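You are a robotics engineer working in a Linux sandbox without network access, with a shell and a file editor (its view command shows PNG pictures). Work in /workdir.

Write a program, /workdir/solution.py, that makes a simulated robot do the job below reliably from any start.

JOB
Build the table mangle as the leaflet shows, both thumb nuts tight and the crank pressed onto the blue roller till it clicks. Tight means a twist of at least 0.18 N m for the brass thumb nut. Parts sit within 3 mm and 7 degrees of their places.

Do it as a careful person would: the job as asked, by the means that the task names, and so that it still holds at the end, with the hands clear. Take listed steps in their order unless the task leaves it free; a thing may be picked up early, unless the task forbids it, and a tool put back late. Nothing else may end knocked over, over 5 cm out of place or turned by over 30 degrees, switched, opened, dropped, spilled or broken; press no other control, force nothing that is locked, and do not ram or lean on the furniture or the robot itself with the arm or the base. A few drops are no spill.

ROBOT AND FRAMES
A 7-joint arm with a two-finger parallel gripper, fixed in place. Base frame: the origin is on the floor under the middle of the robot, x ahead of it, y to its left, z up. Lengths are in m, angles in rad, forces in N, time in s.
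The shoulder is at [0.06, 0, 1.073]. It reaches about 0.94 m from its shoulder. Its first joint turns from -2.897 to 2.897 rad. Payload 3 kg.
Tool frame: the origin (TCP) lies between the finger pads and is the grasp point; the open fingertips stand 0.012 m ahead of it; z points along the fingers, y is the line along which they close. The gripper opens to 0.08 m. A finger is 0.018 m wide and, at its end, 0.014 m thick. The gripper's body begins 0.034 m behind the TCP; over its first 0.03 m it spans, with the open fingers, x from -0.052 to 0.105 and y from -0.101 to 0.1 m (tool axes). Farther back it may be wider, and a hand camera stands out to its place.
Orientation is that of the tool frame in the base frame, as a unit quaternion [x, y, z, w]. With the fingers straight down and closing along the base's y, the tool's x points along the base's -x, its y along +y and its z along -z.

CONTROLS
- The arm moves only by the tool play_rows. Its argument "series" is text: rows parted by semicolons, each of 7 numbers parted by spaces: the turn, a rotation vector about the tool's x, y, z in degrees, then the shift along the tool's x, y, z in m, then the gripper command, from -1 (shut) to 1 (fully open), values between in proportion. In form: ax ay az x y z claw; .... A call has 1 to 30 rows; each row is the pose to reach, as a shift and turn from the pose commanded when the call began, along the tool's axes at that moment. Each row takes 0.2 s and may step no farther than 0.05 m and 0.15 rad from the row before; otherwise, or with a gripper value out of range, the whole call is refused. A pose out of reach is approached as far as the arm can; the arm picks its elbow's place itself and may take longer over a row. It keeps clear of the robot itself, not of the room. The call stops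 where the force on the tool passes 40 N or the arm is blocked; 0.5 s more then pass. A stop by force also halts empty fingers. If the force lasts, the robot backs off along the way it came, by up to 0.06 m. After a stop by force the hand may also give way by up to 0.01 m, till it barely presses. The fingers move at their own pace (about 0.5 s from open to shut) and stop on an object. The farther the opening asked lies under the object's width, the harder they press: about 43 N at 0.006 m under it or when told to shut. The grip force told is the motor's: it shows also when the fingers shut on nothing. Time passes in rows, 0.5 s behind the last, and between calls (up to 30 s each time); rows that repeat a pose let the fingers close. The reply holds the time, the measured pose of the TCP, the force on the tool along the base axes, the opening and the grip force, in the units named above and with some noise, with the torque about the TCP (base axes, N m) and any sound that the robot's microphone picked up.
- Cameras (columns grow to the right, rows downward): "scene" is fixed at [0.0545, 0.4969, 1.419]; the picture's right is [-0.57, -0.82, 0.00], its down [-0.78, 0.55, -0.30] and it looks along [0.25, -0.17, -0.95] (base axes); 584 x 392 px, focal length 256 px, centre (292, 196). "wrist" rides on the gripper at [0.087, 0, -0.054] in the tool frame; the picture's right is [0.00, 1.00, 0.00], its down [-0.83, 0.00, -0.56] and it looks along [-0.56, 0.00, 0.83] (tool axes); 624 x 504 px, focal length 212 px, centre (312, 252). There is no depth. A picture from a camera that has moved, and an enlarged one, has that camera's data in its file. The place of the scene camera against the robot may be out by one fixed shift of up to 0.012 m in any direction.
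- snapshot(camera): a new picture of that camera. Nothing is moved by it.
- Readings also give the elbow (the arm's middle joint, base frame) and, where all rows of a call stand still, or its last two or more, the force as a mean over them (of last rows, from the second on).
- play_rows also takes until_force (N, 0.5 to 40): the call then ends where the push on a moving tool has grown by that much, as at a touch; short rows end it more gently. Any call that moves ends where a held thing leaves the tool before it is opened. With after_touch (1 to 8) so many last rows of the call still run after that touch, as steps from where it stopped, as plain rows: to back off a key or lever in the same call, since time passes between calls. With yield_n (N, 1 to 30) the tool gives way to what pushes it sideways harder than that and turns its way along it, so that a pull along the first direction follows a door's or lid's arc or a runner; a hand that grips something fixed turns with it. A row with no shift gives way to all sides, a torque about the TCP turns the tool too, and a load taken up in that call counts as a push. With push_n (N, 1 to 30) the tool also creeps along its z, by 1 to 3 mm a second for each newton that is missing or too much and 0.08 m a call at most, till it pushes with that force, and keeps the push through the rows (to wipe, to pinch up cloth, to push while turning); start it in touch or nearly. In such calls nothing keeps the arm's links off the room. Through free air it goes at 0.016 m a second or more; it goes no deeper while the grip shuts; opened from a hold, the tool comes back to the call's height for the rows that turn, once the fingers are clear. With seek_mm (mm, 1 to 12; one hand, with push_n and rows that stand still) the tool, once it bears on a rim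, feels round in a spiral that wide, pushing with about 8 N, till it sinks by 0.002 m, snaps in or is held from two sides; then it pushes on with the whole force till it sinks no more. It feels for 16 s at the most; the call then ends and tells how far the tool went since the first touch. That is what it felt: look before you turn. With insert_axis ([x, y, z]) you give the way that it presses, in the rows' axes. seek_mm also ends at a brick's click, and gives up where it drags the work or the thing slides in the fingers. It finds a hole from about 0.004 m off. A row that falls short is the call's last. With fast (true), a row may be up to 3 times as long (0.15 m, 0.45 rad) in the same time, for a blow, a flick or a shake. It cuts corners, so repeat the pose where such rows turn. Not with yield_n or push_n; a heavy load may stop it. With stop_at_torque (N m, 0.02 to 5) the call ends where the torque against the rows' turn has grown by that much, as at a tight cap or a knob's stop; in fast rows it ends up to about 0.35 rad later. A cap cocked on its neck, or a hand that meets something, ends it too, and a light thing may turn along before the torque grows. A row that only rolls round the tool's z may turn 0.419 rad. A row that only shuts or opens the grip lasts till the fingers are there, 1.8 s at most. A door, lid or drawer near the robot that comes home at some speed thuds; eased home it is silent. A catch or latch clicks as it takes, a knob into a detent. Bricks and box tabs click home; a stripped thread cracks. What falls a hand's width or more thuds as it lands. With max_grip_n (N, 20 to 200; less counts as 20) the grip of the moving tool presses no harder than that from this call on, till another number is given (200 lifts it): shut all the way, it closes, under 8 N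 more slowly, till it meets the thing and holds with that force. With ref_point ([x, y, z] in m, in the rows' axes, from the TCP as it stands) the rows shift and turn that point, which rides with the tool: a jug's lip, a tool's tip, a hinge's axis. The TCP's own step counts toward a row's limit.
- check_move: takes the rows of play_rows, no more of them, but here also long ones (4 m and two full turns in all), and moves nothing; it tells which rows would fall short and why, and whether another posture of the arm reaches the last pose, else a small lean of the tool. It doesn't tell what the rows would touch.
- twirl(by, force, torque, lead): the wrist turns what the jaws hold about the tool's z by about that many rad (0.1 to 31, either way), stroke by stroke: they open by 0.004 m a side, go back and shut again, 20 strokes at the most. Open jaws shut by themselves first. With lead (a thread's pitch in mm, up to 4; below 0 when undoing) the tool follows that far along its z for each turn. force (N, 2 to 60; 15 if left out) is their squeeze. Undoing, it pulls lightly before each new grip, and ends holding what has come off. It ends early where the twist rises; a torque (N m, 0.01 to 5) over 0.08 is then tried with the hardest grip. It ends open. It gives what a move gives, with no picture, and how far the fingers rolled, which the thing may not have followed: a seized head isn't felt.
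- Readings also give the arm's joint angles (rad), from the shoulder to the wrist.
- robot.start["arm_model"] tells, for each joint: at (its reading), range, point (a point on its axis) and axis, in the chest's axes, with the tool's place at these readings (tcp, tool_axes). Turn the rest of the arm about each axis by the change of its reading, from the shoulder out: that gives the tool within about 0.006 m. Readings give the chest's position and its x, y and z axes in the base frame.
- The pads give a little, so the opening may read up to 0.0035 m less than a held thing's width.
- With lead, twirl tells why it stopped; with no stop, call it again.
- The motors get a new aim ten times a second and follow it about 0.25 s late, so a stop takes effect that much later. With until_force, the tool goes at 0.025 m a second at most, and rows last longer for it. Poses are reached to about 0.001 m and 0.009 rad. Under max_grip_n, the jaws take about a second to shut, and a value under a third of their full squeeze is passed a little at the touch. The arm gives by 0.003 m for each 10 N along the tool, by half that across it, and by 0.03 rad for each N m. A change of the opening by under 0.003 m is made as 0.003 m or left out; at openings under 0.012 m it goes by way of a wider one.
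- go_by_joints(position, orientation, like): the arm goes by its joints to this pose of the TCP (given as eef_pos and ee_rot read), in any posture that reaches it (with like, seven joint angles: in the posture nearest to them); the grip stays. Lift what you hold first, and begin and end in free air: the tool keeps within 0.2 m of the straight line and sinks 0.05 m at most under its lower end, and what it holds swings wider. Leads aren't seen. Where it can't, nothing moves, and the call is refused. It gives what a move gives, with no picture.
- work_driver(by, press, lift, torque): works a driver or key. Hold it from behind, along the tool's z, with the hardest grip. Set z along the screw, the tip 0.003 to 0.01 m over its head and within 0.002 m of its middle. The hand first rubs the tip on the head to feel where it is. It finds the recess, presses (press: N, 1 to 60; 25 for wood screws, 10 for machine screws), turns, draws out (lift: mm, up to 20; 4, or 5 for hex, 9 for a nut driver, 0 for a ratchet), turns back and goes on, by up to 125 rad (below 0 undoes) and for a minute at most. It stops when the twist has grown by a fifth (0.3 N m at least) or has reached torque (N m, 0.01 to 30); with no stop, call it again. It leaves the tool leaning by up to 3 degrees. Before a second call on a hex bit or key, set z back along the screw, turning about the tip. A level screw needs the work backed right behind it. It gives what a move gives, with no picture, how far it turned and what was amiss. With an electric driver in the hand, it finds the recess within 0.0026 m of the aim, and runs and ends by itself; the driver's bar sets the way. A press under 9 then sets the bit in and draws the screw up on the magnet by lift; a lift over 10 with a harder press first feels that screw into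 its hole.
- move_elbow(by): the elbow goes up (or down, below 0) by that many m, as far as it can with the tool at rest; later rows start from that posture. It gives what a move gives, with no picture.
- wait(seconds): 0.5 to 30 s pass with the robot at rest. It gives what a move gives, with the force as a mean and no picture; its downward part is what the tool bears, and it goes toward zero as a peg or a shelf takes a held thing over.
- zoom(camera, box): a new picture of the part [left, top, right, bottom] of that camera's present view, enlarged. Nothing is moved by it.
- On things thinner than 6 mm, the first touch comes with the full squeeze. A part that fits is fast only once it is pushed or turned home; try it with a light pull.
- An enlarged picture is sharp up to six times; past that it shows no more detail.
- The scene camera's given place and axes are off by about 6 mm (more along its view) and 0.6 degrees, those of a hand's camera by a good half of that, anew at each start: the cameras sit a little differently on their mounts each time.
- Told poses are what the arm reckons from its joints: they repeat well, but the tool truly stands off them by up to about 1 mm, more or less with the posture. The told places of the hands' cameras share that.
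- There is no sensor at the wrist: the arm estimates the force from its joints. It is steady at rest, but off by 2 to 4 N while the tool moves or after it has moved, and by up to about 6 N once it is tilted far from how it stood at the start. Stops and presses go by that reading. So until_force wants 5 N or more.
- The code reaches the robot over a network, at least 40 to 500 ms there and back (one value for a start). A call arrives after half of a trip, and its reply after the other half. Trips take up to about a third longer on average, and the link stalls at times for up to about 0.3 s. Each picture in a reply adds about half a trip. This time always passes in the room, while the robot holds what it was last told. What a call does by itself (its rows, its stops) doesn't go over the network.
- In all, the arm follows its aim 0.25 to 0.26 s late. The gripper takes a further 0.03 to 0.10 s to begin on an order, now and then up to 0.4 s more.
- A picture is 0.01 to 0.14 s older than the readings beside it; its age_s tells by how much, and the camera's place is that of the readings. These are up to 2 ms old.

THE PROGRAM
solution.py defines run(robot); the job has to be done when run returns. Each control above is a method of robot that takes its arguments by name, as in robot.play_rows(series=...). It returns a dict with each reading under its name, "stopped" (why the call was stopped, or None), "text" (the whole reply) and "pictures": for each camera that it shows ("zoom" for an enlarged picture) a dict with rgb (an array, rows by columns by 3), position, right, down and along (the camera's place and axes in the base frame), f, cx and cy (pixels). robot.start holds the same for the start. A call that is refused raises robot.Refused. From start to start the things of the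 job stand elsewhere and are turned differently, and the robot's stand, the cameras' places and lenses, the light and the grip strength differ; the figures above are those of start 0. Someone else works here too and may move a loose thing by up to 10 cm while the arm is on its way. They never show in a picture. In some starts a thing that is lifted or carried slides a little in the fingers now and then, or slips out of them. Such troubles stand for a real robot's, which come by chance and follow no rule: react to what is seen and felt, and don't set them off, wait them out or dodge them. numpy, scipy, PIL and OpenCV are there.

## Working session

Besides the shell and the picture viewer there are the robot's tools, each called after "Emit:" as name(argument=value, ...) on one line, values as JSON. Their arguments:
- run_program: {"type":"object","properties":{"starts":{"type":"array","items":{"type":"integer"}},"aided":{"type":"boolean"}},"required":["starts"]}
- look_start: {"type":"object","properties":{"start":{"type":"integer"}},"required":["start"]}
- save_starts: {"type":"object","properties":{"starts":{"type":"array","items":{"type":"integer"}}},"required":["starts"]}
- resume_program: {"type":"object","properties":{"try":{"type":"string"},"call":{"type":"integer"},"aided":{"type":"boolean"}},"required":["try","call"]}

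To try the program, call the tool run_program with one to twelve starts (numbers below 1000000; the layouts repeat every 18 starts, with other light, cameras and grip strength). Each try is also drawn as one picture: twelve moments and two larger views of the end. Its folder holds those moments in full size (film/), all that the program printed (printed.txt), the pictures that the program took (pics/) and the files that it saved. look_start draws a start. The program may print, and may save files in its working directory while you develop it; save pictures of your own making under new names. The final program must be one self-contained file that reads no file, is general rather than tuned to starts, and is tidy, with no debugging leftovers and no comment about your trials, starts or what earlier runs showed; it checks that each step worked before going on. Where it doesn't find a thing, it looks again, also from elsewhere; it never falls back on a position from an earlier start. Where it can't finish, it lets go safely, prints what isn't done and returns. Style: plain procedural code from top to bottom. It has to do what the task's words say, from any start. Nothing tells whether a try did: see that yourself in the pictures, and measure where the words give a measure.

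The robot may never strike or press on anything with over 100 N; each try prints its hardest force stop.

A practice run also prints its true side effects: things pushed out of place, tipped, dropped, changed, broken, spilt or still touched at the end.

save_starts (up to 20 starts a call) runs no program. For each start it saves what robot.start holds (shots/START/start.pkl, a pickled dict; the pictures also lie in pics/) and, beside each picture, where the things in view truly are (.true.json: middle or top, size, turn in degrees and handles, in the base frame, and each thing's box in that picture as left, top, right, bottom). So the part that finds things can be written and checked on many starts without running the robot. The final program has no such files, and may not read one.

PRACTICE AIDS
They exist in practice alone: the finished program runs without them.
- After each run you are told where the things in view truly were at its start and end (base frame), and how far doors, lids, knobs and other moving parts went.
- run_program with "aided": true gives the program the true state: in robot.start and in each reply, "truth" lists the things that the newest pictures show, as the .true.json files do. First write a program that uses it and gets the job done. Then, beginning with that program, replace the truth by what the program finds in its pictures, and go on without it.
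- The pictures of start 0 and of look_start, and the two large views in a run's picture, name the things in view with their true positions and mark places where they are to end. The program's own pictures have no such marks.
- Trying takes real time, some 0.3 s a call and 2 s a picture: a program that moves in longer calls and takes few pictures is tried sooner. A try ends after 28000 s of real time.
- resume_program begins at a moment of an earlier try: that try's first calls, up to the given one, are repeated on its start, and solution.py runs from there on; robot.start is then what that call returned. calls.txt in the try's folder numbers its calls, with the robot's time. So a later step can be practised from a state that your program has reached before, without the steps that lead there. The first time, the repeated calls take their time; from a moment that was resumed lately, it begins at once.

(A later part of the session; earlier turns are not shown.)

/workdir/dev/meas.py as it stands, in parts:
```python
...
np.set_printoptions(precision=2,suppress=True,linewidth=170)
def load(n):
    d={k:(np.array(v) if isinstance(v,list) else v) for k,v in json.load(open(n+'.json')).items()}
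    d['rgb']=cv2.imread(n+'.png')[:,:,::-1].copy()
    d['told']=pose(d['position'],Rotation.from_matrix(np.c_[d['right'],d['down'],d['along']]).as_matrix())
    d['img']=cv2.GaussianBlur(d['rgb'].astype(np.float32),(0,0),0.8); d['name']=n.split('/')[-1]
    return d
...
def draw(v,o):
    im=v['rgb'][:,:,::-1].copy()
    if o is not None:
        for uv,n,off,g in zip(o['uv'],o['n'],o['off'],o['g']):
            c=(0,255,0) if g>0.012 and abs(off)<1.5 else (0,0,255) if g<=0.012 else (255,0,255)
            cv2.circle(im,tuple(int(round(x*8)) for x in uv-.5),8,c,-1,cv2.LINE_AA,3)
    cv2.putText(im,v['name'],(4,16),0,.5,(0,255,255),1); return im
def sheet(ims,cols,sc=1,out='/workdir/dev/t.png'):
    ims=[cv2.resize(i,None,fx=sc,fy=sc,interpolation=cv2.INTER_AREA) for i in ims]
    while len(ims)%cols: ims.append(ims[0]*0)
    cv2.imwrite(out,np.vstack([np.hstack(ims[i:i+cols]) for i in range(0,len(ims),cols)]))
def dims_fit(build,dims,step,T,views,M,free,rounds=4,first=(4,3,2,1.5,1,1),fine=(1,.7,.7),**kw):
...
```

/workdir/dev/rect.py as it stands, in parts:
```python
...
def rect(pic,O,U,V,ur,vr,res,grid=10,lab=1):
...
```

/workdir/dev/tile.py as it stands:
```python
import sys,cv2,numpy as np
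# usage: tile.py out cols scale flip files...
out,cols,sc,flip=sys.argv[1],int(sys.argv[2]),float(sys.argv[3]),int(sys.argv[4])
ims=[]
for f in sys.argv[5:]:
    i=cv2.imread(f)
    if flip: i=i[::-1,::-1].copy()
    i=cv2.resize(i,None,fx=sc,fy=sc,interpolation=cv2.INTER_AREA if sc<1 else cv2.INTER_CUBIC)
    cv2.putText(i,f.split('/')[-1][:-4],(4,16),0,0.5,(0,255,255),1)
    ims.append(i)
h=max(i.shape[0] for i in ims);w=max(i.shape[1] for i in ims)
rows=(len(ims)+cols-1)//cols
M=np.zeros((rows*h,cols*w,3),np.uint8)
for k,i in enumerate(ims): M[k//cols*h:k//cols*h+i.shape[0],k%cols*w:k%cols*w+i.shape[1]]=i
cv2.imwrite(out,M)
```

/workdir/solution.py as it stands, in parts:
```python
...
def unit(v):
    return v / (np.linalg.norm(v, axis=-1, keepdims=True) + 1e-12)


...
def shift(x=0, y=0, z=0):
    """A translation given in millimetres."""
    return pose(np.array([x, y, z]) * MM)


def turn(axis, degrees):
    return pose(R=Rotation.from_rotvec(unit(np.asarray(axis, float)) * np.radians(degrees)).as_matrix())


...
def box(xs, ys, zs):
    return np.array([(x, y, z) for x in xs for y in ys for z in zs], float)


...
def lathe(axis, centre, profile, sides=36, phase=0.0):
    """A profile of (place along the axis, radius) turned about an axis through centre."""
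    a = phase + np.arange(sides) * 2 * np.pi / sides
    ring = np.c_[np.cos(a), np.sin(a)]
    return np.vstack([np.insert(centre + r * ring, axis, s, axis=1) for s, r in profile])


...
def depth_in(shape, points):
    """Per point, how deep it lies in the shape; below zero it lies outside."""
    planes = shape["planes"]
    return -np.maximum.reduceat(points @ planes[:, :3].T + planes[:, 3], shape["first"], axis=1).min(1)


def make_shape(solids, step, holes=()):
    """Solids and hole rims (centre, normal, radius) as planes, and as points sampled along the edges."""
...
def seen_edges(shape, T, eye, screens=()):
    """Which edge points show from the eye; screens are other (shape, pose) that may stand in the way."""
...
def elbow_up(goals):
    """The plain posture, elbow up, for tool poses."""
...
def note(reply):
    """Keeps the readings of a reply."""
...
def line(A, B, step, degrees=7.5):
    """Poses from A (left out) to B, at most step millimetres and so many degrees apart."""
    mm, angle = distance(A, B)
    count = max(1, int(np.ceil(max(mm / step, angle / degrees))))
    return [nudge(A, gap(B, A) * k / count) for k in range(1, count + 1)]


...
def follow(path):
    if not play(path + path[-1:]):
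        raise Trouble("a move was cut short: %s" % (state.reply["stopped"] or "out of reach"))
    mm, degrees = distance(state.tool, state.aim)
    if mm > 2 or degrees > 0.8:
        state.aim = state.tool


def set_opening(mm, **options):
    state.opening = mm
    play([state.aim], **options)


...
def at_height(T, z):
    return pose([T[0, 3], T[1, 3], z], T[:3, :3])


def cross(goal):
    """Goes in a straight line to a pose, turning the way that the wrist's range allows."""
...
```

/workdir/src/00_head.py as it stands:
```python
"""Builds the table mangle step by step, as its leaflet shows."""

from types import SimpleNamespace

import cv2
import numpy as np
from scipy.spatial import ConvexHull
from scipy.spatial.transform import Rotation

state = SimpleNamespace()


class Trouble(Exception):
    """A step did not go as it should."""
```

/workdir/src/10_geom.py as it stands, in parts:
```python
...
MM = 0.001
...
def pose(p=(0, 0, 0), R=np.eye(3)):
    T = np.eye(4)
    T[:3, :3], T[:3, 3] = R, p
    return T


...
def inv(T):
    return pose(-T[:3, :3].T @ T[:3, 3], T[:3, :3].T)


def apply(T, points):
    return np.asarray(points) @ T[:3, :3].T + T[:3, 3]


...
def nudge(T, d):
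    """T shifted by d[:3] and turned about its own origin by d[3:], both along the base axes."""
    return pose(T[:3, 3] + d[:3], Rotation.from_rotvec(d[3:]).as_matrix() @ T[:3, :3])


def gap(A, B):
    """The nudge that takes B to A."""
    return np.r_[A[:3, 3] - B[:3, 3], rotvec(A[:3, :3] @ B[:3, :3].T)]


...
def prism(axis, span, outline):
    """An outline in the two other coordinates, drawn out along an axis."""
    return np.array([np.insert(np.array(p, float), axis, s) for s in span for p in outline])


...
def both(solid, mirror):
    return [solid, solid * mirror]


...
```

View /workdir/dev/t.png

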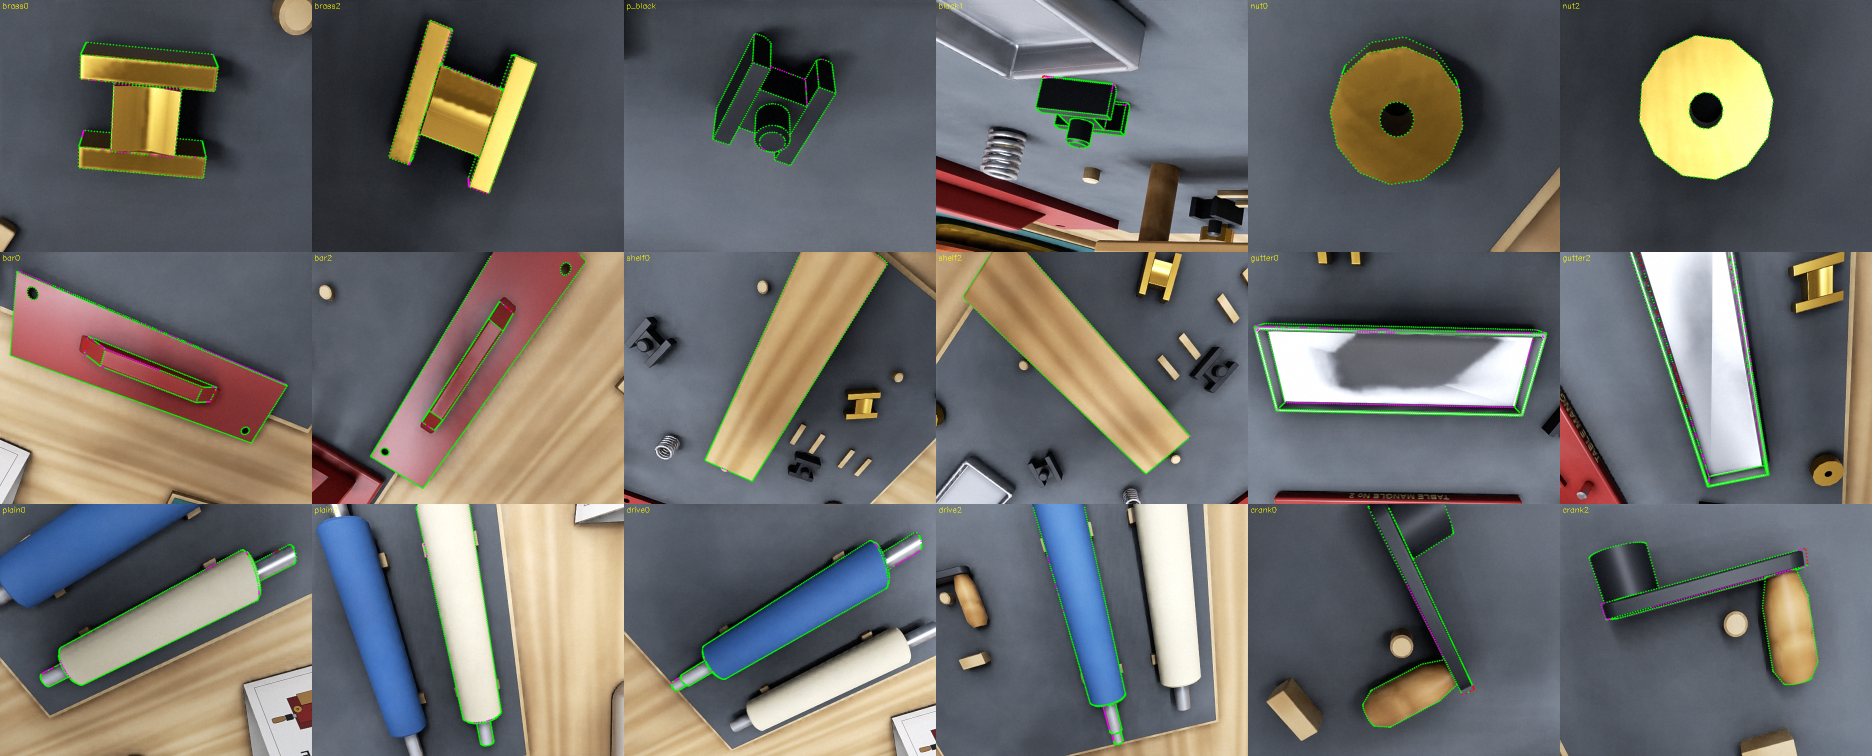

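```bash
cd /workdir
cat > dev/m_fing.py <<'E'
exec(open('/workdir/dev/meas.py').read())
D='/workdir/runs/008_start7/'; M=np.load('/workdir/dev/M7.npy')
CAMERA = pose([0.0866, 0, -0.054], Rotation.from_matrix(np.array([[0, -0.8268, -0.5625], [1, 0, 0], [0, -0.5625, 0.8268]])).as_matrix())
ims=[]
def pads(d,w):
    globals().update(d); w=w/2+dw
    out=[(-px,z0),(px,z0)]+[(s*(px-r+r*np.cos(a)),12-r+r*np.sin(a)) for s in(1,-1) for a in np.linspace(0,np.pi/2,6)]
    return both(prism(1,(w,w+t),out),[1,-1,1]),[]
for n in('fing80','fing50','fing24'):
    v=load(D+n); T=v['told']@inv(CAMERA); print(n,v['width'],gap(T,v['tool'])*1000)
    d=dict(px=9,z0=-7,r=4,t=9,dw=0)
    q=dims_fit(lambda d:pads(d,v['width']),d,.5,T,[v],M,'px z0 r t dw'.split(),mount=False,prior=(1e-3,)*3+(1e-5,)*3,st_sig=(1e-7,1e-7),first=(2,1.5,1,1),fine=(.7,.5,.5))
    print((inv(T)@q['T'])[:3,3]*1000)
    ims.append(draw(v,q['obs'][0]))
ims+=[cv2.imread(f)[:] for f in(D+'brass1.png','/workdir/runs/006_start7/brass0.png',D+'spring1.png')]
sheet(ims,3)
E
python3 dev/m_fing.py
```

```text
fing80 80.0 [ 0.59 -0.03 -0.31 -0.75  0.14  1.16]
px=8.81(0.10) z0=-5.49(0.21) r=1.52(0.34) t=9.46(0.12) dw=0.30(0.36)
[0.18 0.02 0.18]
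fing50 49.9 [ 0.6  -0.03 -0.3  -0.75  0.06  1.16]
px=9.05(0.10) z0=-4.86(0.22) r=0.98(0.39) t=9.23(0.10) dw=0.36(0.23)
[0.29 0.03 0.37]
fing24 24.099999999999998 [ 0.59 -0.03 -0.31 -0.75  0.14  1.16]
px=9.19(0.10) z0=-4.86(0.23) r=3.05(0.57) t=8.67(0.08) dw=0.21(0.11)
[-0.62 -0.02  0.63]
```

View /workdir/dev/t.png

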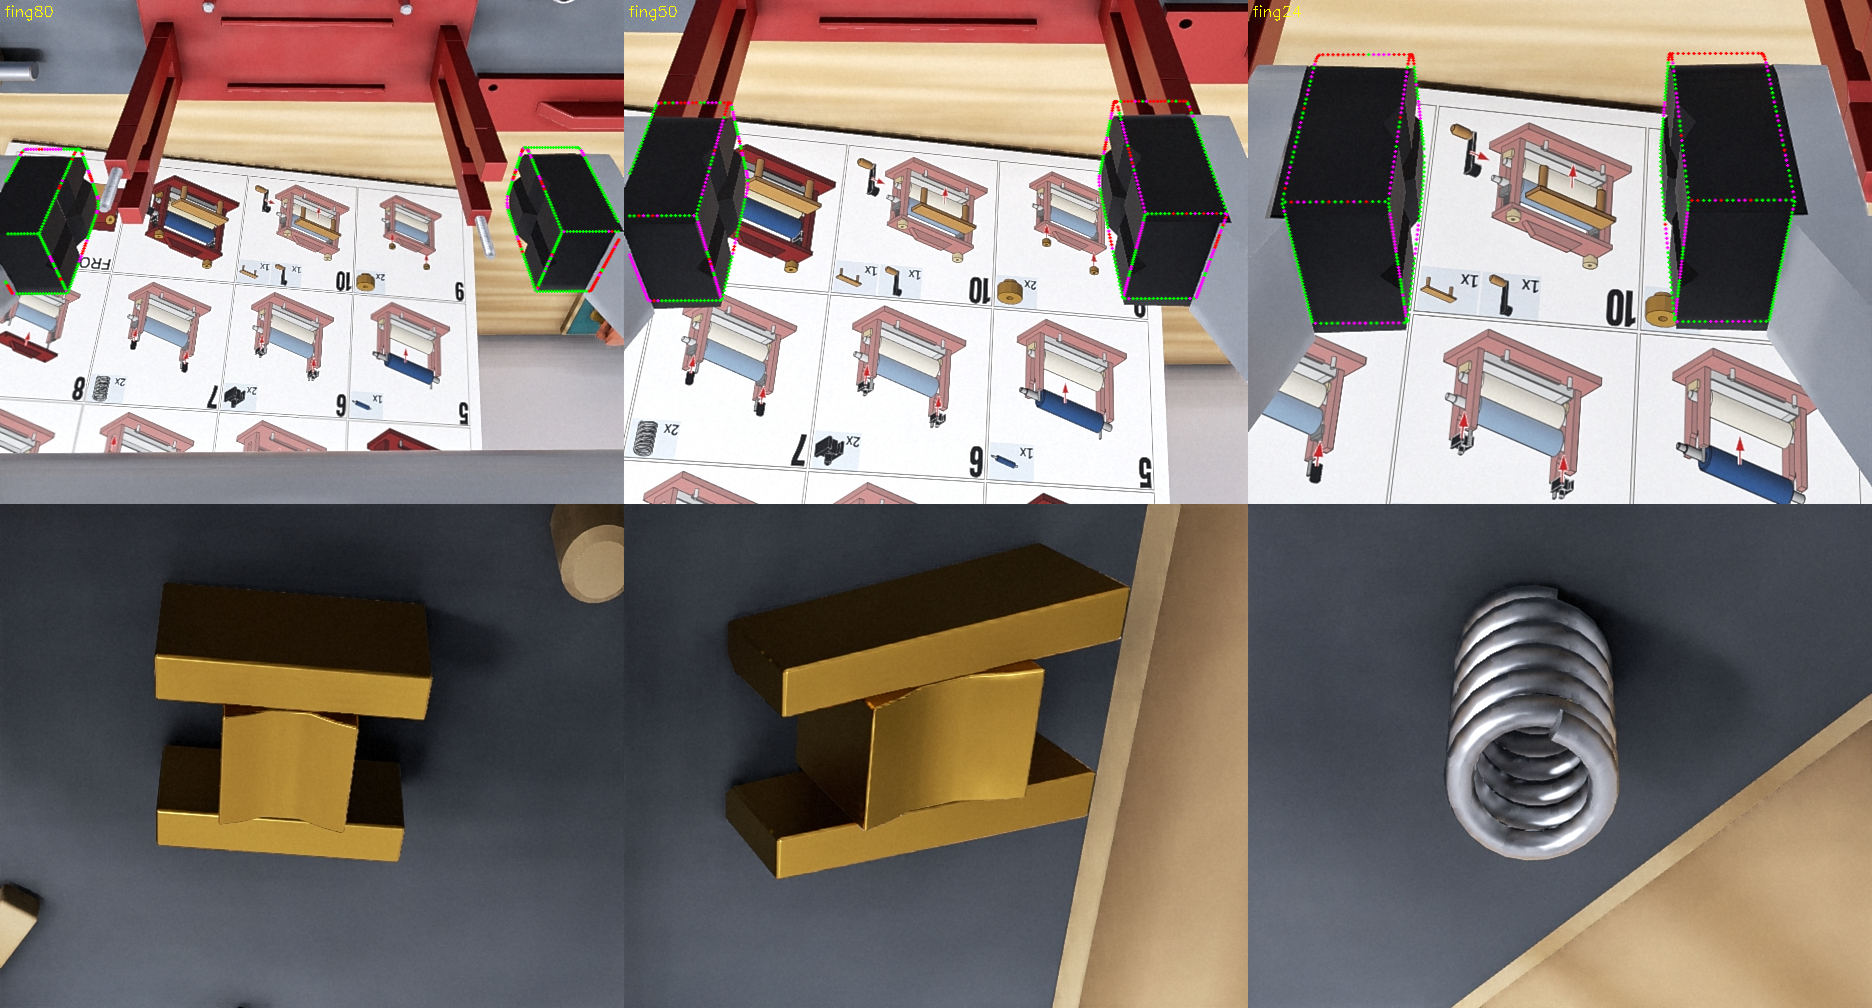

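```bash
cd /workdir; cat > dev/m_fing.py <<'E'
exec(open('/workdir/dev/meas.py').read())
D='/workdir/runs/008_start7/'; M=np.load('/workdir/dev/M7.npy')
L=[]
for f in glob.glob(D+'*.json'):
    v=load(f[:-5]); L.append(inv(v['tool'])@v['told'])
g=np.array([gap(T,L[0]) for T in L]); CAMERA=nudge(L[0],g.mean(0)); print(np.round(CAMERA,4).tolist(),g.std(0)*1000)
ims=[]
for n in('fing50','fing24'):
    v=load(D+n); T=v['told']@inv(CAMERA); C=v['told']@M
    pic=dict(v,position=C[:3,3],right=C[:3,0],down=C[:3,1],along=C[:3,2])
    exec(open('/workdir/dev/rect.py').read().replace('def load','def load2'))
    pic['rgb']=(255*(pic['rgb']/255.)**.5).astype(np.uint8)
    w=v['width']/2
    ims.append(rect(pic,apply(T,[.009,w*MM,0]),T[:3,1],T[:3,2],(-6,20),(-26,16),18,2,1))
    ims.append(rect(pic,apply(T,[.009,-w*MM,0]),-T[:3,1],T[:3,2],(-6,20),(-26,16),18,2,1))
cv2.imwrite('/workdir/dev/t.png',np.hstack(ims))
E
python3 dev/m_fing.py
```

```text
[[0.0007, -0.8268, -0.5624, 0.0864], [1.0, 0.0005, 0.0005, -0.0001], [-0.0001, -0.5624, 0.8268, -0.0537], [0.0, 0.0, 0.0, 1.0]] [0.3  0.29 0.22 0.73 0.78 0.81]
```

View /workdir/dev/t.png

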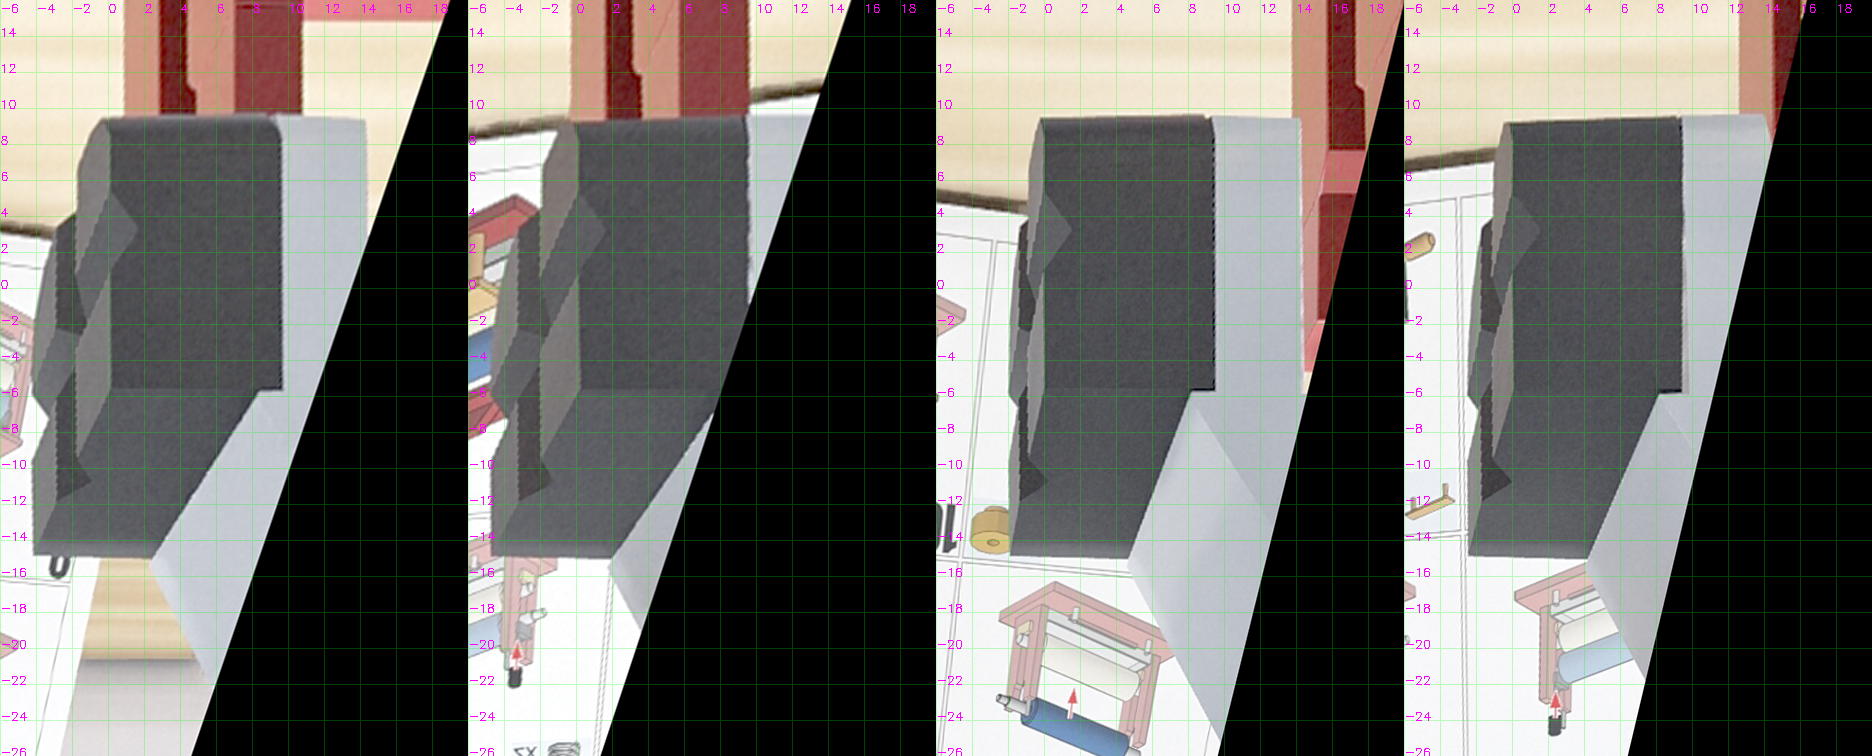

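```bash
cd /workdir
cat > src/15_parts.py <<'E'

# ---------------------------------------------------------------- the mangle's parts and the hand, in millimetres
# The frame's x runs along the rollers toward the crank, its y away from the feed shelf, its z up from the work board.

FLIP_X, FLIP_Y, HALF_TURN = np.array([-1, 1, 1]), np.array([1, -1, 1]), np.array([-1, -1, 1])
UPRIGHT_X = 100
STUD_Y = 20
STUD_TOP = 158
POST_TOP = 134


def frame_shape():
    base = np.vstack([box((-118, 118), (-68, 50), (0, 10.5)), box((-116.5, 116.5), (-66.5, 48.5), (12,))])
    post = prism(0, (94.1, 105.9), [(7.45, 30), (27.9, 30), (27.9, 110), (12.1, 110), (7.45, 104.5)])
    half = [box((94.1, 105.9), (-27.9, 27.9), (12, 30)), *both(post, FLIP_Y),
            *both(box((94.1, 105.9), (12.1, 27.9), (110, POST_TOP)), FLIP_Y),
            lathe(2, (UPRIGHT_X, -STUD_Y), [(POST_TOP, 2.95), (STUD_TOP - 1, 2.95), (STUD_TOP, 2)], 20),
            box((-60, 60), (29.3, 33), (12, 16.2))]
    pins = both(lathe(2, (65, -52), [(12, 3.95), (28.5, 3.95), (29.5, 3)], 20), FLIP_X)
    return make_shape([base] + half + [s * HALF_TURN for s in half] + pins, 3)


def bearing_solids():
    flange = prism(1, (-13.9, 13.9), [(6.9, 14), (11.5, 14), (11.5, 0), (8.3, 0), (6.9, 1.5)])
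    return both(flange, FLIP_X) + [box((-6.9, 6.9), (-6.95, 6.95), (0, 14))]


def roller_solids(right_end):
    return [lathe(0, (0, 0), [(-85.4, 17), (-83.4, 19), (83.4, 19), (85.4, 17)]),
            lathe(0, (0, 0), [(-116, 6.2), (-115.3, 6.9), (right_end - 0.7, 6.9), (right_end, 6.2)], 24)]


def hand_solids(opening):
    y = opening / 2
    tip = [(s * (4.1 + 4.7 * np.cos(a)), 7.3 + 4.7 * np.sin(a)) for s in (1, -1) for a in np.radians(range(0, 91, 18))]
    outline = [(-8.8, -5.7), (8.8, -5.7)] + tip
    knee = prism(0, (-10.5, 10.5), [(y + 8, -5.7), (y + 15, -5.7), (y + 26, -22), (y + 26, -34), (y + 11, -34)])
    pads = both(prism(1, (y, y + 9.4), outline), FLIP_Y)
    return pads, both(prism(1, (y, y + 14.3), outline), FLIP_Y) + both(knee, FLIP_Y)


FRAME = frame_shape()
BOARD_SPAN = np.array([(-410, 470), (-282.5, 57.5)])
BOARD_HEIGHT = 9
BOARD = make_shape([box(*BOARD_SPAN, (-BOARD_HEIGHT, 0))], 8)
TABLE = make_shape([box((-900, 900), (-330, 600), (-60, -BOARD_HEIGHT))], 20)
LEAFLET = make_shape([prism(0, (-260, 260), [(70, -9), (340, -9), (340, 270), (230, 270)])], 20)
PALM = make_shape([
    np.vstack([box((-19.5, 19.5), (-96, 96), (-34,)), box((-21, 21), (-103, 103), (-42, -110)),
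               box((-32, 32), (-15, 15), (-95, -110))]),
    box((-52, -31), (-17, 17), (-85, -48)),
    prism(1, (-14, 14), [(100, -50), (117, -72), (95, -88), (77, -66)]),
    prism(1, (-5, 5), [(85, -70), (90, -82), (30, -108), (25, -96)]),
    lathe(2, (0, 0), [(-108, 46), (-260, 46)], 10),
    box((-66, 0), (-95, 0), (-145, -110)), box((-10, 10), (40, 110), (-132, -90))], 5)
CAMERA = pose([0.0864, 0, -0.0537], Rotation.from_matrix(
    [[0, -0.8268, -0.5624], [1, 0, 0], [0, -0.5624, 0.8268]]).as_matrix())

SHAPES = {
    "gutter": make_shape([box((-91.6, 91.6), (-27.7, 27.7), (0, 2.2)),
                          *both(box((-91.6, 91.6), (25.7, 27.7), (2.2, 15.8)), FLIP_Y),
                          *both(box((89.6, 91.6), (-25.7, 25.7), (2.2, 15.8)), FLIP_X)], 3),
    "brass bearing": make_shape(bearing_solids() + both(prism(0, (-6.7, 6.7), [(2, 14), (6.9, 14), (6.9, 15.8)]),
                                                        FLIP_Y), 1.2),
    "plain roller": make_shape(roller_solids(116), 2.5),
    "blue roller": make_shape(roller_solids(124.4) + [lathe(0, (0, 0), [(124.4, 5.4), (138.4, 5.4), (139.4, 4.4)], 24)],
                              2.5),
    "black bearing": make_shape(bearing_solids() + [lathe(2, (0, 0), [(14, 4.5), (22.8, 4.5), (24, 3.3)], 24)], 1.2),
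    "spring": make_shape([lathe(2, (0, 0), [(0, 8), (1.2, 8.8), (22.8, 8.8), (24, 8)], 24)], 1.2,
                         [((0, 0, 24), Z, 6.2), ((0, 0, 0), -Z, 6.2)]),
    "top bar": make_shape([box((-112, 112), (-29, 29), (0, 7.8)),
                           prism(1, (-6.7, 6.7), [(-56.8, 7.8), (56.8, 7.8), (40, 25.9), (-40, 25.9)])], 2.5,
                          [((s * UPRIGHT_X, -s * STUD_Y, z), n, 3.7) for s in (1, -1) for z, n in ((7.8, Z), (0, -Z))]),
    "thumb nut": make_shape([lathe(2, (0, 0), [(5, 13), (16, 13)], 12), lathe(2, (0, 0), [(0, 8), (5, 8)], 24)], 1.2,
                            [((0, 0, 16), Z, 3.25), ((0, 0, 0), -Z, 3.25)]),
    "feed shelf": make_shape([box((-84.9, 84.9), (-21.9, 21.9), (49.8, 55.9)),
                              *both(lathe(2, (65, 0), [(0, 8), (49.8, 8)], 24), FLIP_X)], 2.5),
    "crank": make_shape([lathe(0, (0, 0), [(0, 11), (16, 11)], 24),
                         prism(0, (16, 21.8), [(-10.5, -10.6), (-10.5, 10.6), (67, -7.9), (67, 7.9)]),
                         lathe(0, (58, 0), [(21.8, 6), (32, 9.1), (58, 9.5), (64, 6)], 24)], 1.5,
                        [((0, 0, 0), -X, 5.7)]),
}
E
cat > src/40_see.py <<'E'

# ---------------------------------------------------------------- pictures, and fitting shapes to their edges

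WRIST_SIZE = np.array([624, 504])


@cache
def hand_shapes(opening):
    pads, fingers = hand_solids(opening)
    return make_shape(pads, 0.8), make_shape(fingers, 2.5)


def as_view(picture):
    """A picture with its camera's pose; for the hand's camera that is set right by the measured mount."""
    axes = Rotation.from_matrix(np.c_[picture["right"], picture["down"], picture["along"]]).as_matrix()
    told = pose(picture["position"], axes)
    tool = told @ inv(CAMERA)
    return SimpleNamespace(rgb=picture["rgb"], soft=cv2.GaussianBlur(picture["rgb"].astype(np.float32), (0, 0), 0.8),
                           told=told, camera=told @ state.mount, tool=tool, f=picture["f"],
                           centre=np.array([picture["cx"], picture["cy"]]),
                           screens=[(hand_shapes(round(state.width))[1], tool), (PALM, tool)])


def project(view, points):
    Q = apply(inv(view.camera), points)
    return Q[..., :2] / np.maximum(Q[..., 2:], 0.01) * view.f + view.centre


def rays_to_height(view, pixels, z):
    """Where the pixels' rays meet the level z."""
    flat = (np.asarray(pixels) - view.centre) / view.f
    ray = np.concatenate([flat, np.ones_like(flat[..., :1])], -1) @ view.camera[:3, :3].T
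    return view.camera[:3, 3] + ray * (z - view.camera[2, 3]) / np.minimum(ray[..., 2:], -0.02)


def sample(image, pixels):
    at = (pixels - 0.5).astype(np.float32)
    return cv2.remap(image, at[..., 0], at[..., 1], cv2.INTER_LINEAR, borderMode=cv2.BORDER_REPLICATE)


def inside(view, pixels, border=4):
    return ((pixels > border) & (pixels < np.array(view.rgb.shape[1::-1]) - border)).all(-1)


def photo(points, margin=8):
    """A picture of the hand's camera, enlarged so that it just holds the points and a margin in millimetres."""
    Q = apply(inv(state.tool @ CAMERA @ state.mount), np.reshape(points, (-1, 3)))
    scale = state.focal / np.maximum(Q[:, 2:], 0.03)
    pixels = Q[:, :2] * scale + WRIST_SIZE / 2
    low = np.clip((pixels - margin * MM * scale).min(0), 0, WRIST_SIZE)
    high = np.clip((pixels + margin * MM * scale).max(0), 0, WRIST_SIZE)
    half = WRIST_SIZE / 2 * np.clip(((high - low) / WRIST_SIZE).max(), 1 / 6, 0.95)
    middle = np.clip((low + high) / 2, half, WRIST_SIZE - half)
    reply = state.robot.zoom(camera="wrist", box=[int(round(v)) for v in (*(middle - half), *(middle + half))])
    return as_view(reply["pictures"]["zoom"])


def edge_points(shape, T, view, screens):
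    """The shape's edge points that show: in the camera's frame, in pixels, and their normals in the picture."""
    index = seen_edges(shape, T, view.camera[:3, 3], screens)
    to_camera = inv(view.camera) @ T
    Q = apply(to_camera, shape["p"][index])
    flat = Q[:, :2] / np.maximum(Q[:, 2:], 0.01)
    along = shape["along"][index] @ to_camera[:3, :3].T
    normal = unit(along[:, :2] - flat * along[:, 2:])[:, ::-1] * [-1, 1]
    pixels = flat * view.f + view.centre
    keep = inside(view, pixels) & (Q[:, 2] > 0.02)
    return Q[keep], pixels[keep], normal[keep]


def nearest_edges(view, pixels, normal, reach):
    """How many pixels along its normal each point lies from a picture edge, and that edge's contrast."""
    steps = np.arange(-reach - 2, reach + 3)
    across = pixels[:, None] + steps[None, :, None] * normal[:, None]
    sideways = normal[:, None, ::-1] * [-1, 1]
    profile = sum(sample(view.soft, across + k * sideways) for k in (-2, 0, 2)) / 3
    slope = np.linalg.norm(profile[:, 2:] - profile[:, :-2], axis=2) / 2
    before, here, after = slope[:, :-2], slope[:, 1:-1], slope[:, 2:]
    contrast = ((here >= before) & (here > after)) * here / (profile[:, 2:-2].mean(2) + 25)
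    best = (np.minimum(contrast, 0.15) * np.exp(-0.5 * (steps[2:-2] / (0.6 * reach)) ** 2)).argmax(1)
    pick = np.arange(len(best)), best
    between = 0.5 * (before - after)[pick] / np.minimum((before - 2 * here + after)[pick], -1e-6)
    return steps[2:-2][best] + np.clip(between, -0.5, 0.5), contrast[pick]


def trust(mm, degrees, axes=np.eye(3)):
    """The weight of a belief about a pose that holds to so many millimetres and degrees along the axes."""
    spread = np.r_[np.broadcast_to(mm, 3) * MM, np.radians(np.broadcast_to(degrees, 3))]
    both_axes = np.kron(np.eye(2), axes[:3, :3])
    return both_axes @ np.diag(spread ** -2.0) @ both_axes.T


def fit(shape, T, views, belief, reaches=(3, 2, 1.5, 1, 0.7, 0.5), screens=(), anchor=None):
    """Draws a shape onto the edges in the views, searching so many millimetres round it in turn.
    Gives the pose, the share of the shape's edge points that lie on a picture edge, and the pose's weight."""
    anchor = T if anchor is None else anchor
    for reach_mm in reaches:
        H, b, hits = np.zeros((6, 6)), np.zeros(6), [np.zeros(5)]
        for view in views:
            Q, pixels, normal = edge_points(shape, T, view, [*view.screens, *screens])
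            if len(Q) < 5:
                continue
            per_mm = view.f * MM / np.median(Q[:, 2])
            reach = max(3, int(reach_mm * per_mm))
            offset, contrast = nearest_edges(view, pixels, normal, reach)
            rate = np.c_[normal, -(normal * Q[:, :2]).sum(1) / Q[:, 2]] * (view.f / Q[:, 2:]) @ view.camera[:3, :3].T
            J = np.c_[rate, np.cross(apply(view.camera, Q) - T[:3, 3], rate)]
            weight = np.clip((contrast - 0.01) / 0.04, 0, 1) / (1 + (offset / (0.4 * reach)) ** 2) / 4
            H += J.T @ (J * weight[:, None])
            b += J.T @ (weight * offset)
            hits.append(np.clip((contrast - 0.015) / 0.03, 0, 1) * (np.abs(offset) < max(1.3, 0.4 * per_mm)))
        T = nudge(T, np.linalg.solve(H + belief, b + belief @ gap(anchor, T)))
    return T, np.concatenate(hits).mean(), H


# ---------------------------------------------------------------- room for the hand

def clearance(shape, T, other, place):
    """Millimetres between two shapes (a little less near corners); below zero they overlap."""
    to_other = inv(place) @ T
    return -max(depth_in(other, apply(to_other, np.vstack([shape["p"], shape["corners"]]))).max(),
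                depth_in(shape, apply(inv(to_other), np.vstack([other["p"], other["corners"]]))).max()) / MM
E
sed -i 's/^from types import SimpleNamespace/from functools import cache\nfrom types import SimpleNamespace/' src/00_head.py
cat > dev/t_collect.py <<'E'

import json
def begin(robot):
    state.robot=robot; note(robot.start); state.aim=state.tool; state.opening=80; state.mount=np.eye(4); state.focal=robot.start['pictures']['wrist']['f']
    state.arm={k:np.array(v) for k,v in robot.start['arm_model'].items()}; state.arm['chest']=np.array(robot.start['chest position']); state.shoulder=state.arm['chest']+state.arm['point'][0]
TRUTH={}
def snap(name,points,margin=8,**extra):
    old=state.robot.zoom; got={}
    v=photo(points,margin)
    cv2.imwrite(name+'.png',v.rgb[:,:,::-1])
    d=dict(position=v.told[:3,3].tolist(),right=v.told[:3,0].tolist(),down=v.told[:3,1].tolist(),along=v.told[:3,2].tolist(),f=v.f,cx=v.centre[0],cy=v.centre[1],width=state.width,tool=state.tool.tolist(),q=state.joints.tolist(),**extra)
    json.dump(d,open(name+'.json','w'))
def down(deg): return turn(Z,deg)@turn(X,180)
def goto(T,z=0.95):
    z=max(z,T[2,3]); path=line(state.aim,at_height(state.aim,max(z,state.aim[2,3])),45); a=state.aim; state.aim=path[-1]
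    path+=cross(at_height(T,z)); state.aim=a
    follow(path+line(path[-1],T,45))
class Spy:
    def __init__(s,r): s.r=r; s.start=r.start; s.eat(r.start)
    def eat(s,rep):
        for t in rep.get('truth') or []: TRUTH[(t['name'],tuple(np.round(t['centre'],2)))]=t
        return rep
    def __getattr__(s,n): return lambda **k: s.eat(getattr(s.r,n)(**k))
def run(robot):
    robot=Spy(robot); begin(robot)
    f=[t for t in TRUTH.values() if 'frame' in t['name']][0]
    F=pose([*f['centre'][:2],.729])@turn(Z,f['yaw'])@shift(0,9,0)
    az=np.degrees(np.arctan2(F[1,3],F[0,3]-.06))
    goto(turn(Z,az)@pose([.52,0,1.12])@down(180)@turn(Y,10)); snap('over',apply(F,box((-.5,.5),(-.35,.3),(0,))))
    for i,(x,y,yaw) in enumerate([(0,-10,-90),(-20,-20,-160),(20,-20,-20)]):
        goto(F@shift(x,y,290)@down(yaw)); snap(f'cal{i}',apply(F,FRAME['corners']),6)
        if i==0:
            for w in (70,30):
                set_opening(w); snap(f'fing{w}',apply(state.tool,hand_shapes(w)[0]['corners']),6)
            set_opening(80)
    for i,x in enumerate((-290,0,290)):
        T=F@shift(x,-170,350)@down(-90)@turn(Y,15)@pose(-CAMERA[:3,3])
        if elbow_up(T)[1][0]<.1: T=F@shift(x*.85,-200,350)@down(-90)@pose(-CAMERA[:3,3])
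        goto(T)
        for j,ys in enumerate(((-335,-100),(-130,130))): snap(f'survey{i}{j}',apply(F,box((x-165,x+165),ys,(0,))*MM),0)
    k=0
    for t in sorted(TRUTH.values(),key=lambda t:(inv(F)@[*t['centre'],1])[0]):
        if not any(w in t['name'] for w in('bearing','spring','nut','crank','gutter','shelf','top bar','roller')): continue
        P=np.array(t['centre']); a=np.degrees(np.arctan2(P[1],P[0]-.06)); big=max(t['size'])>.1; rad=max(t['size'])/2
        yaw=a+180+(0,50,-50,85,-85)[k%5]; k+=1
        for h,tl in [(h,tl) for h in((150,190) if big else (85,120,150,190)) for tl in (0,-15,-30)]:
            T=pose(P)@turn(Z,a+90)@turn(X,tl)@turn(Z,-a-90)@shift(z=h)@down(yaw)@shift(x=-10)
            if elbow_up([T,at_height(T,.95)])[1].min()>.1 and min(clearance(s,T,o,F) for s in(PALM,hand_shapes(80)[1]) for o in (FRAME,LEAFLET))>25: break
        else: print('skip',t['name']); continue
        goto(T,.93); snap(f"close{k:02d}",P+box((-rad,rad),(-rad,rad),(0,)),12,truth=t)
    json.dump(list(TRUTH.values()),open('truth.json','w'))
E
cat src/[0-4]*.py dev/t_collect.py > solution.py; time python3 -c "
exec(open('solution.py').read())
for k,s in list(SHAPES.items())+[('f',FRAME),('p',PALM)]: print(k,len(s['p']),len(s['planes']))"
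```

```text
gutter 661 30
brass bearing 546 30
plain roller 3325 184
blue roller 3584 234
black bearing 721 70
spring 729 74
top bar 728 12
thumb nut 462 40
feed shelf 1388 58
crank 1460 106
f 2524 254
p 1074 60
real	0m0.744s
user	0m1.073s
sys	0m0.104s
```

Emit:
run_program(starts=[18,29], aided=true)

```text
start 18: the program ran to its end; ended at 113 s after 52 calls; force stops 0; side effects: none; picture: runs/009_start18/film.png
truly, at the start (base frame, m): table mangle frame middle [0.483, 0.525, 0.808], turned -45.0 degrees; mangle gutter middle [0.407, 0.332, 0.737], turned -172.0 degrees; plain roller middle [0.721, 0.318, 0.748], turned -133.0 degrees; drive roller middle [0.676, 0.257, 0.748], turned -137.0 degrees; brass bearing middle [0.231, 0.585, 0.736], turned 159.0 degrees; black bearing middle [0.153, 0.683, 0.745], turned 179.0 degrees; coil spring middle [0.325, 0.608, 0.741], turned -45.0 degrees; brass bearing middle [0.226, 0.409, 0.736], turned 44.0 degrees; black bearing middle [0.124, 0.734, 0.741], turned 31.0 degrees; coil spring middle [0.081, 0.653, 0.741], turned 24.0 degrees; mangle top bar middle [0.298, 0.759, 0.742], turned -39.0 degrees; feed shelf middle [0.148, 0.559, 0.757], turned -45.0 degrees; brass thumb nut middle [0.069, 0.711, 0.73], turned 50.0 degrees; brass thumb nut middle [0.302, 0.552, 0.737], turned -6.0 degrees; black roller crank middle [0.508, 0.134, 0.74], turned -172.0 degrees
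truly, at the end (base frame, m): table mangle frame middle [0.483, 0.525, 0.808], turned -45.0 degrees; mangle gutter middle [0.407, 0.332, 0.737], turned -172.0 degrees; plain roller middle [0.721, 0.318, 0.748], turned -133.0 degrees; drive roller middle [0.676, 0.257, 0.748], turned -137.0 degrees; brass bearing middle [0.231, 0.585, 0.736], turned 159.0 degrees; black bearing middle [0.153, 0.683, 0.745], turned 179.0 degrees; coil spring middle [0.325, 0.608, 0.741], turned -45.0 degrees; brass bearing middle [0.226, 0.409, 0.736], turned 44.0 degrees; black bearing middle [0.124, 0.734, 0.741], turned 31.0 degrees; coil spring middle [0.081, 0.653, 0.741], turned 24.0 degrees; mangle top bar middle [0.298, 0.759, 0.742], turned -39.0 degrees; feed shelf middle [0.148, 0.559, 0.757], turned -45.0 degrees; brass thumb nut middle [0.069, 0.711, 0.73], turned 50.0 degrees; brass thumb nut middle [0.302, 0.552, 0.737], turned -6.0 degrees; black roller crank middle [0.508, 0.134, 0.74], turned -172.0 degrees; grey work board middle [0.431, 0.431, 0.732], turned -45.0 degrees

start 29: the program crashed; ended at 71 s after 37 calls; force stops 0; side effects: none; picture: runs/009_start29/film.png
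truly, at the start (base frame, m): table mangle frame middle [0.411, -0.459, 0.808], turned -135.0 degrees; mangle gutter middle [0.187, -0.447, 0.737], turned 72.0 degrees; plain roller middle [0.203, -0.696, 0.748], turned 136.0 degrees; drive roller middle [0.142, -0.651, 0.748], turned 133.0 degrees; brass bearing middle [0.233, -0.232, 0.732], turned 60.0 degrees; black bearing middle [0.562, -0.056, 0.741], turned -135.0 degrees; coil spring middle [0.495, -0.301, 0.741], turned -135.0 degrees; brass bearing middle [0.486, -0.171, 0.736], turned 36.0 degrees; black bearing middle [0.695, -0.148, 0.738], turned 104.0 degrees; coil spring middle [0.443, -0.019, 0.728], turned 46.0 degrees; mangle top bar middle [0.615, -0.288, 0.742], turned -135.0 degrees; feed shelf middle [0.414, -0.15, 0.757], turned 47.0 degrees; brass thumb nut middle [0.514, -0.133, 0.737], turned 172.0 degrees; brass thumb nut middle [0.434, -0.27, 0.737], turned 142.0 degrees; black roller crank middle [0.047, -0.629, 0.739], turned -32.0 degrees; grey work board middle [0.318, -0.407, 0.732], turned -135.0 degrees
truly, at the end (base frame, m): table mangle frame middle [0.411, -0.459, 0.808], turned -135.0 degrees; mangle gutter middle [0.187, -0.447, 0.737], turned 72.0 degrees; plain roller middle [0.203, -0.696, 0.748], turned 136.0 degrees; drive roller middle [0.142, -0.651, 0.748], turned 133.0 degrees; brass bearing middle [0.233, -0.232, 0.732], turned 60.0 degrees; black bearing middle [0.562, -0.056, 0.741], turned -135.0 degrees; coil spring middle [0.495, -0.301, 0.741], turned -135.0 degrees; brass bearing middle [0.486, -0.171, 0.736], turned 36.0 degrees; black bearing middle [0.695, -0.148, 0.738], turned 104.0 degrees; coil spring middle [0.443, -0.019, 0.728], turned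 46.0 degrees; mangle top bar middle [0.615, -0.288, 0.742], turned -135.0 degrees; feed shelf middle [0.381, -0.227, 0.757], turned 48.0 degrees; brass thumb nut middle [0.514, -0.133, 0.737], turned 172.0 degrees; brass thumb nut middle [0.434, -0.27, 0.737], turned 142.0 degrees; black roller crank middle [0.047, -0.629, 0.739], turned -32.0 degrees; grey work board middle [0.318, -0.407, 0.732], turned -135.0 degrees
Traceback (most recent call last):
  File "solution.py", line 571, in run
    goto(T,.93); snap(f"close{k:02d}",P+box((-rad,rad),(-rad,rad),(0,)),12,truth=t)
    ~~~~^^^^^^^
  File "solution.py", line 537, in goto
    path+=cross(at_height(T,z)); state.aim=a
          ~~~~~^^^^^^^^^^^^^^^^
  File "solution.py", line 388, in cross
    raise Trouble("a pose is out of reach")
<run_path>.Trouble: a pose is out of reach
```

```bash
cd /workdir; D=$(ls -d runs/*_start29 | tail -1); echo $D; cat $D/printed.txt | tail; python3 dev/tile.py dev/t.png 6 0.5 0 $D/{over,cal?,fing*,survey??,close??}.png
```

```text
runs/009_start29
  File "solution.py", line 571, in run
    goto(T,.93); snap(f"close{k:02d}",P+box((-rad,rad),(-rad,rad),(0,)),12,truth=t)
    ~~~~^^^^^^^
  File "solution.py", line 537, in goto
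    path+=cross(at_height(T,z)); state.aim=a
          ~~~~~^^^^^^^^^^^^^^^^
  File "solution.py", line 388, in cross
    raise Trouble("a pose is out of reach")
<run_path>.Trouble: a pose is out of reach
```

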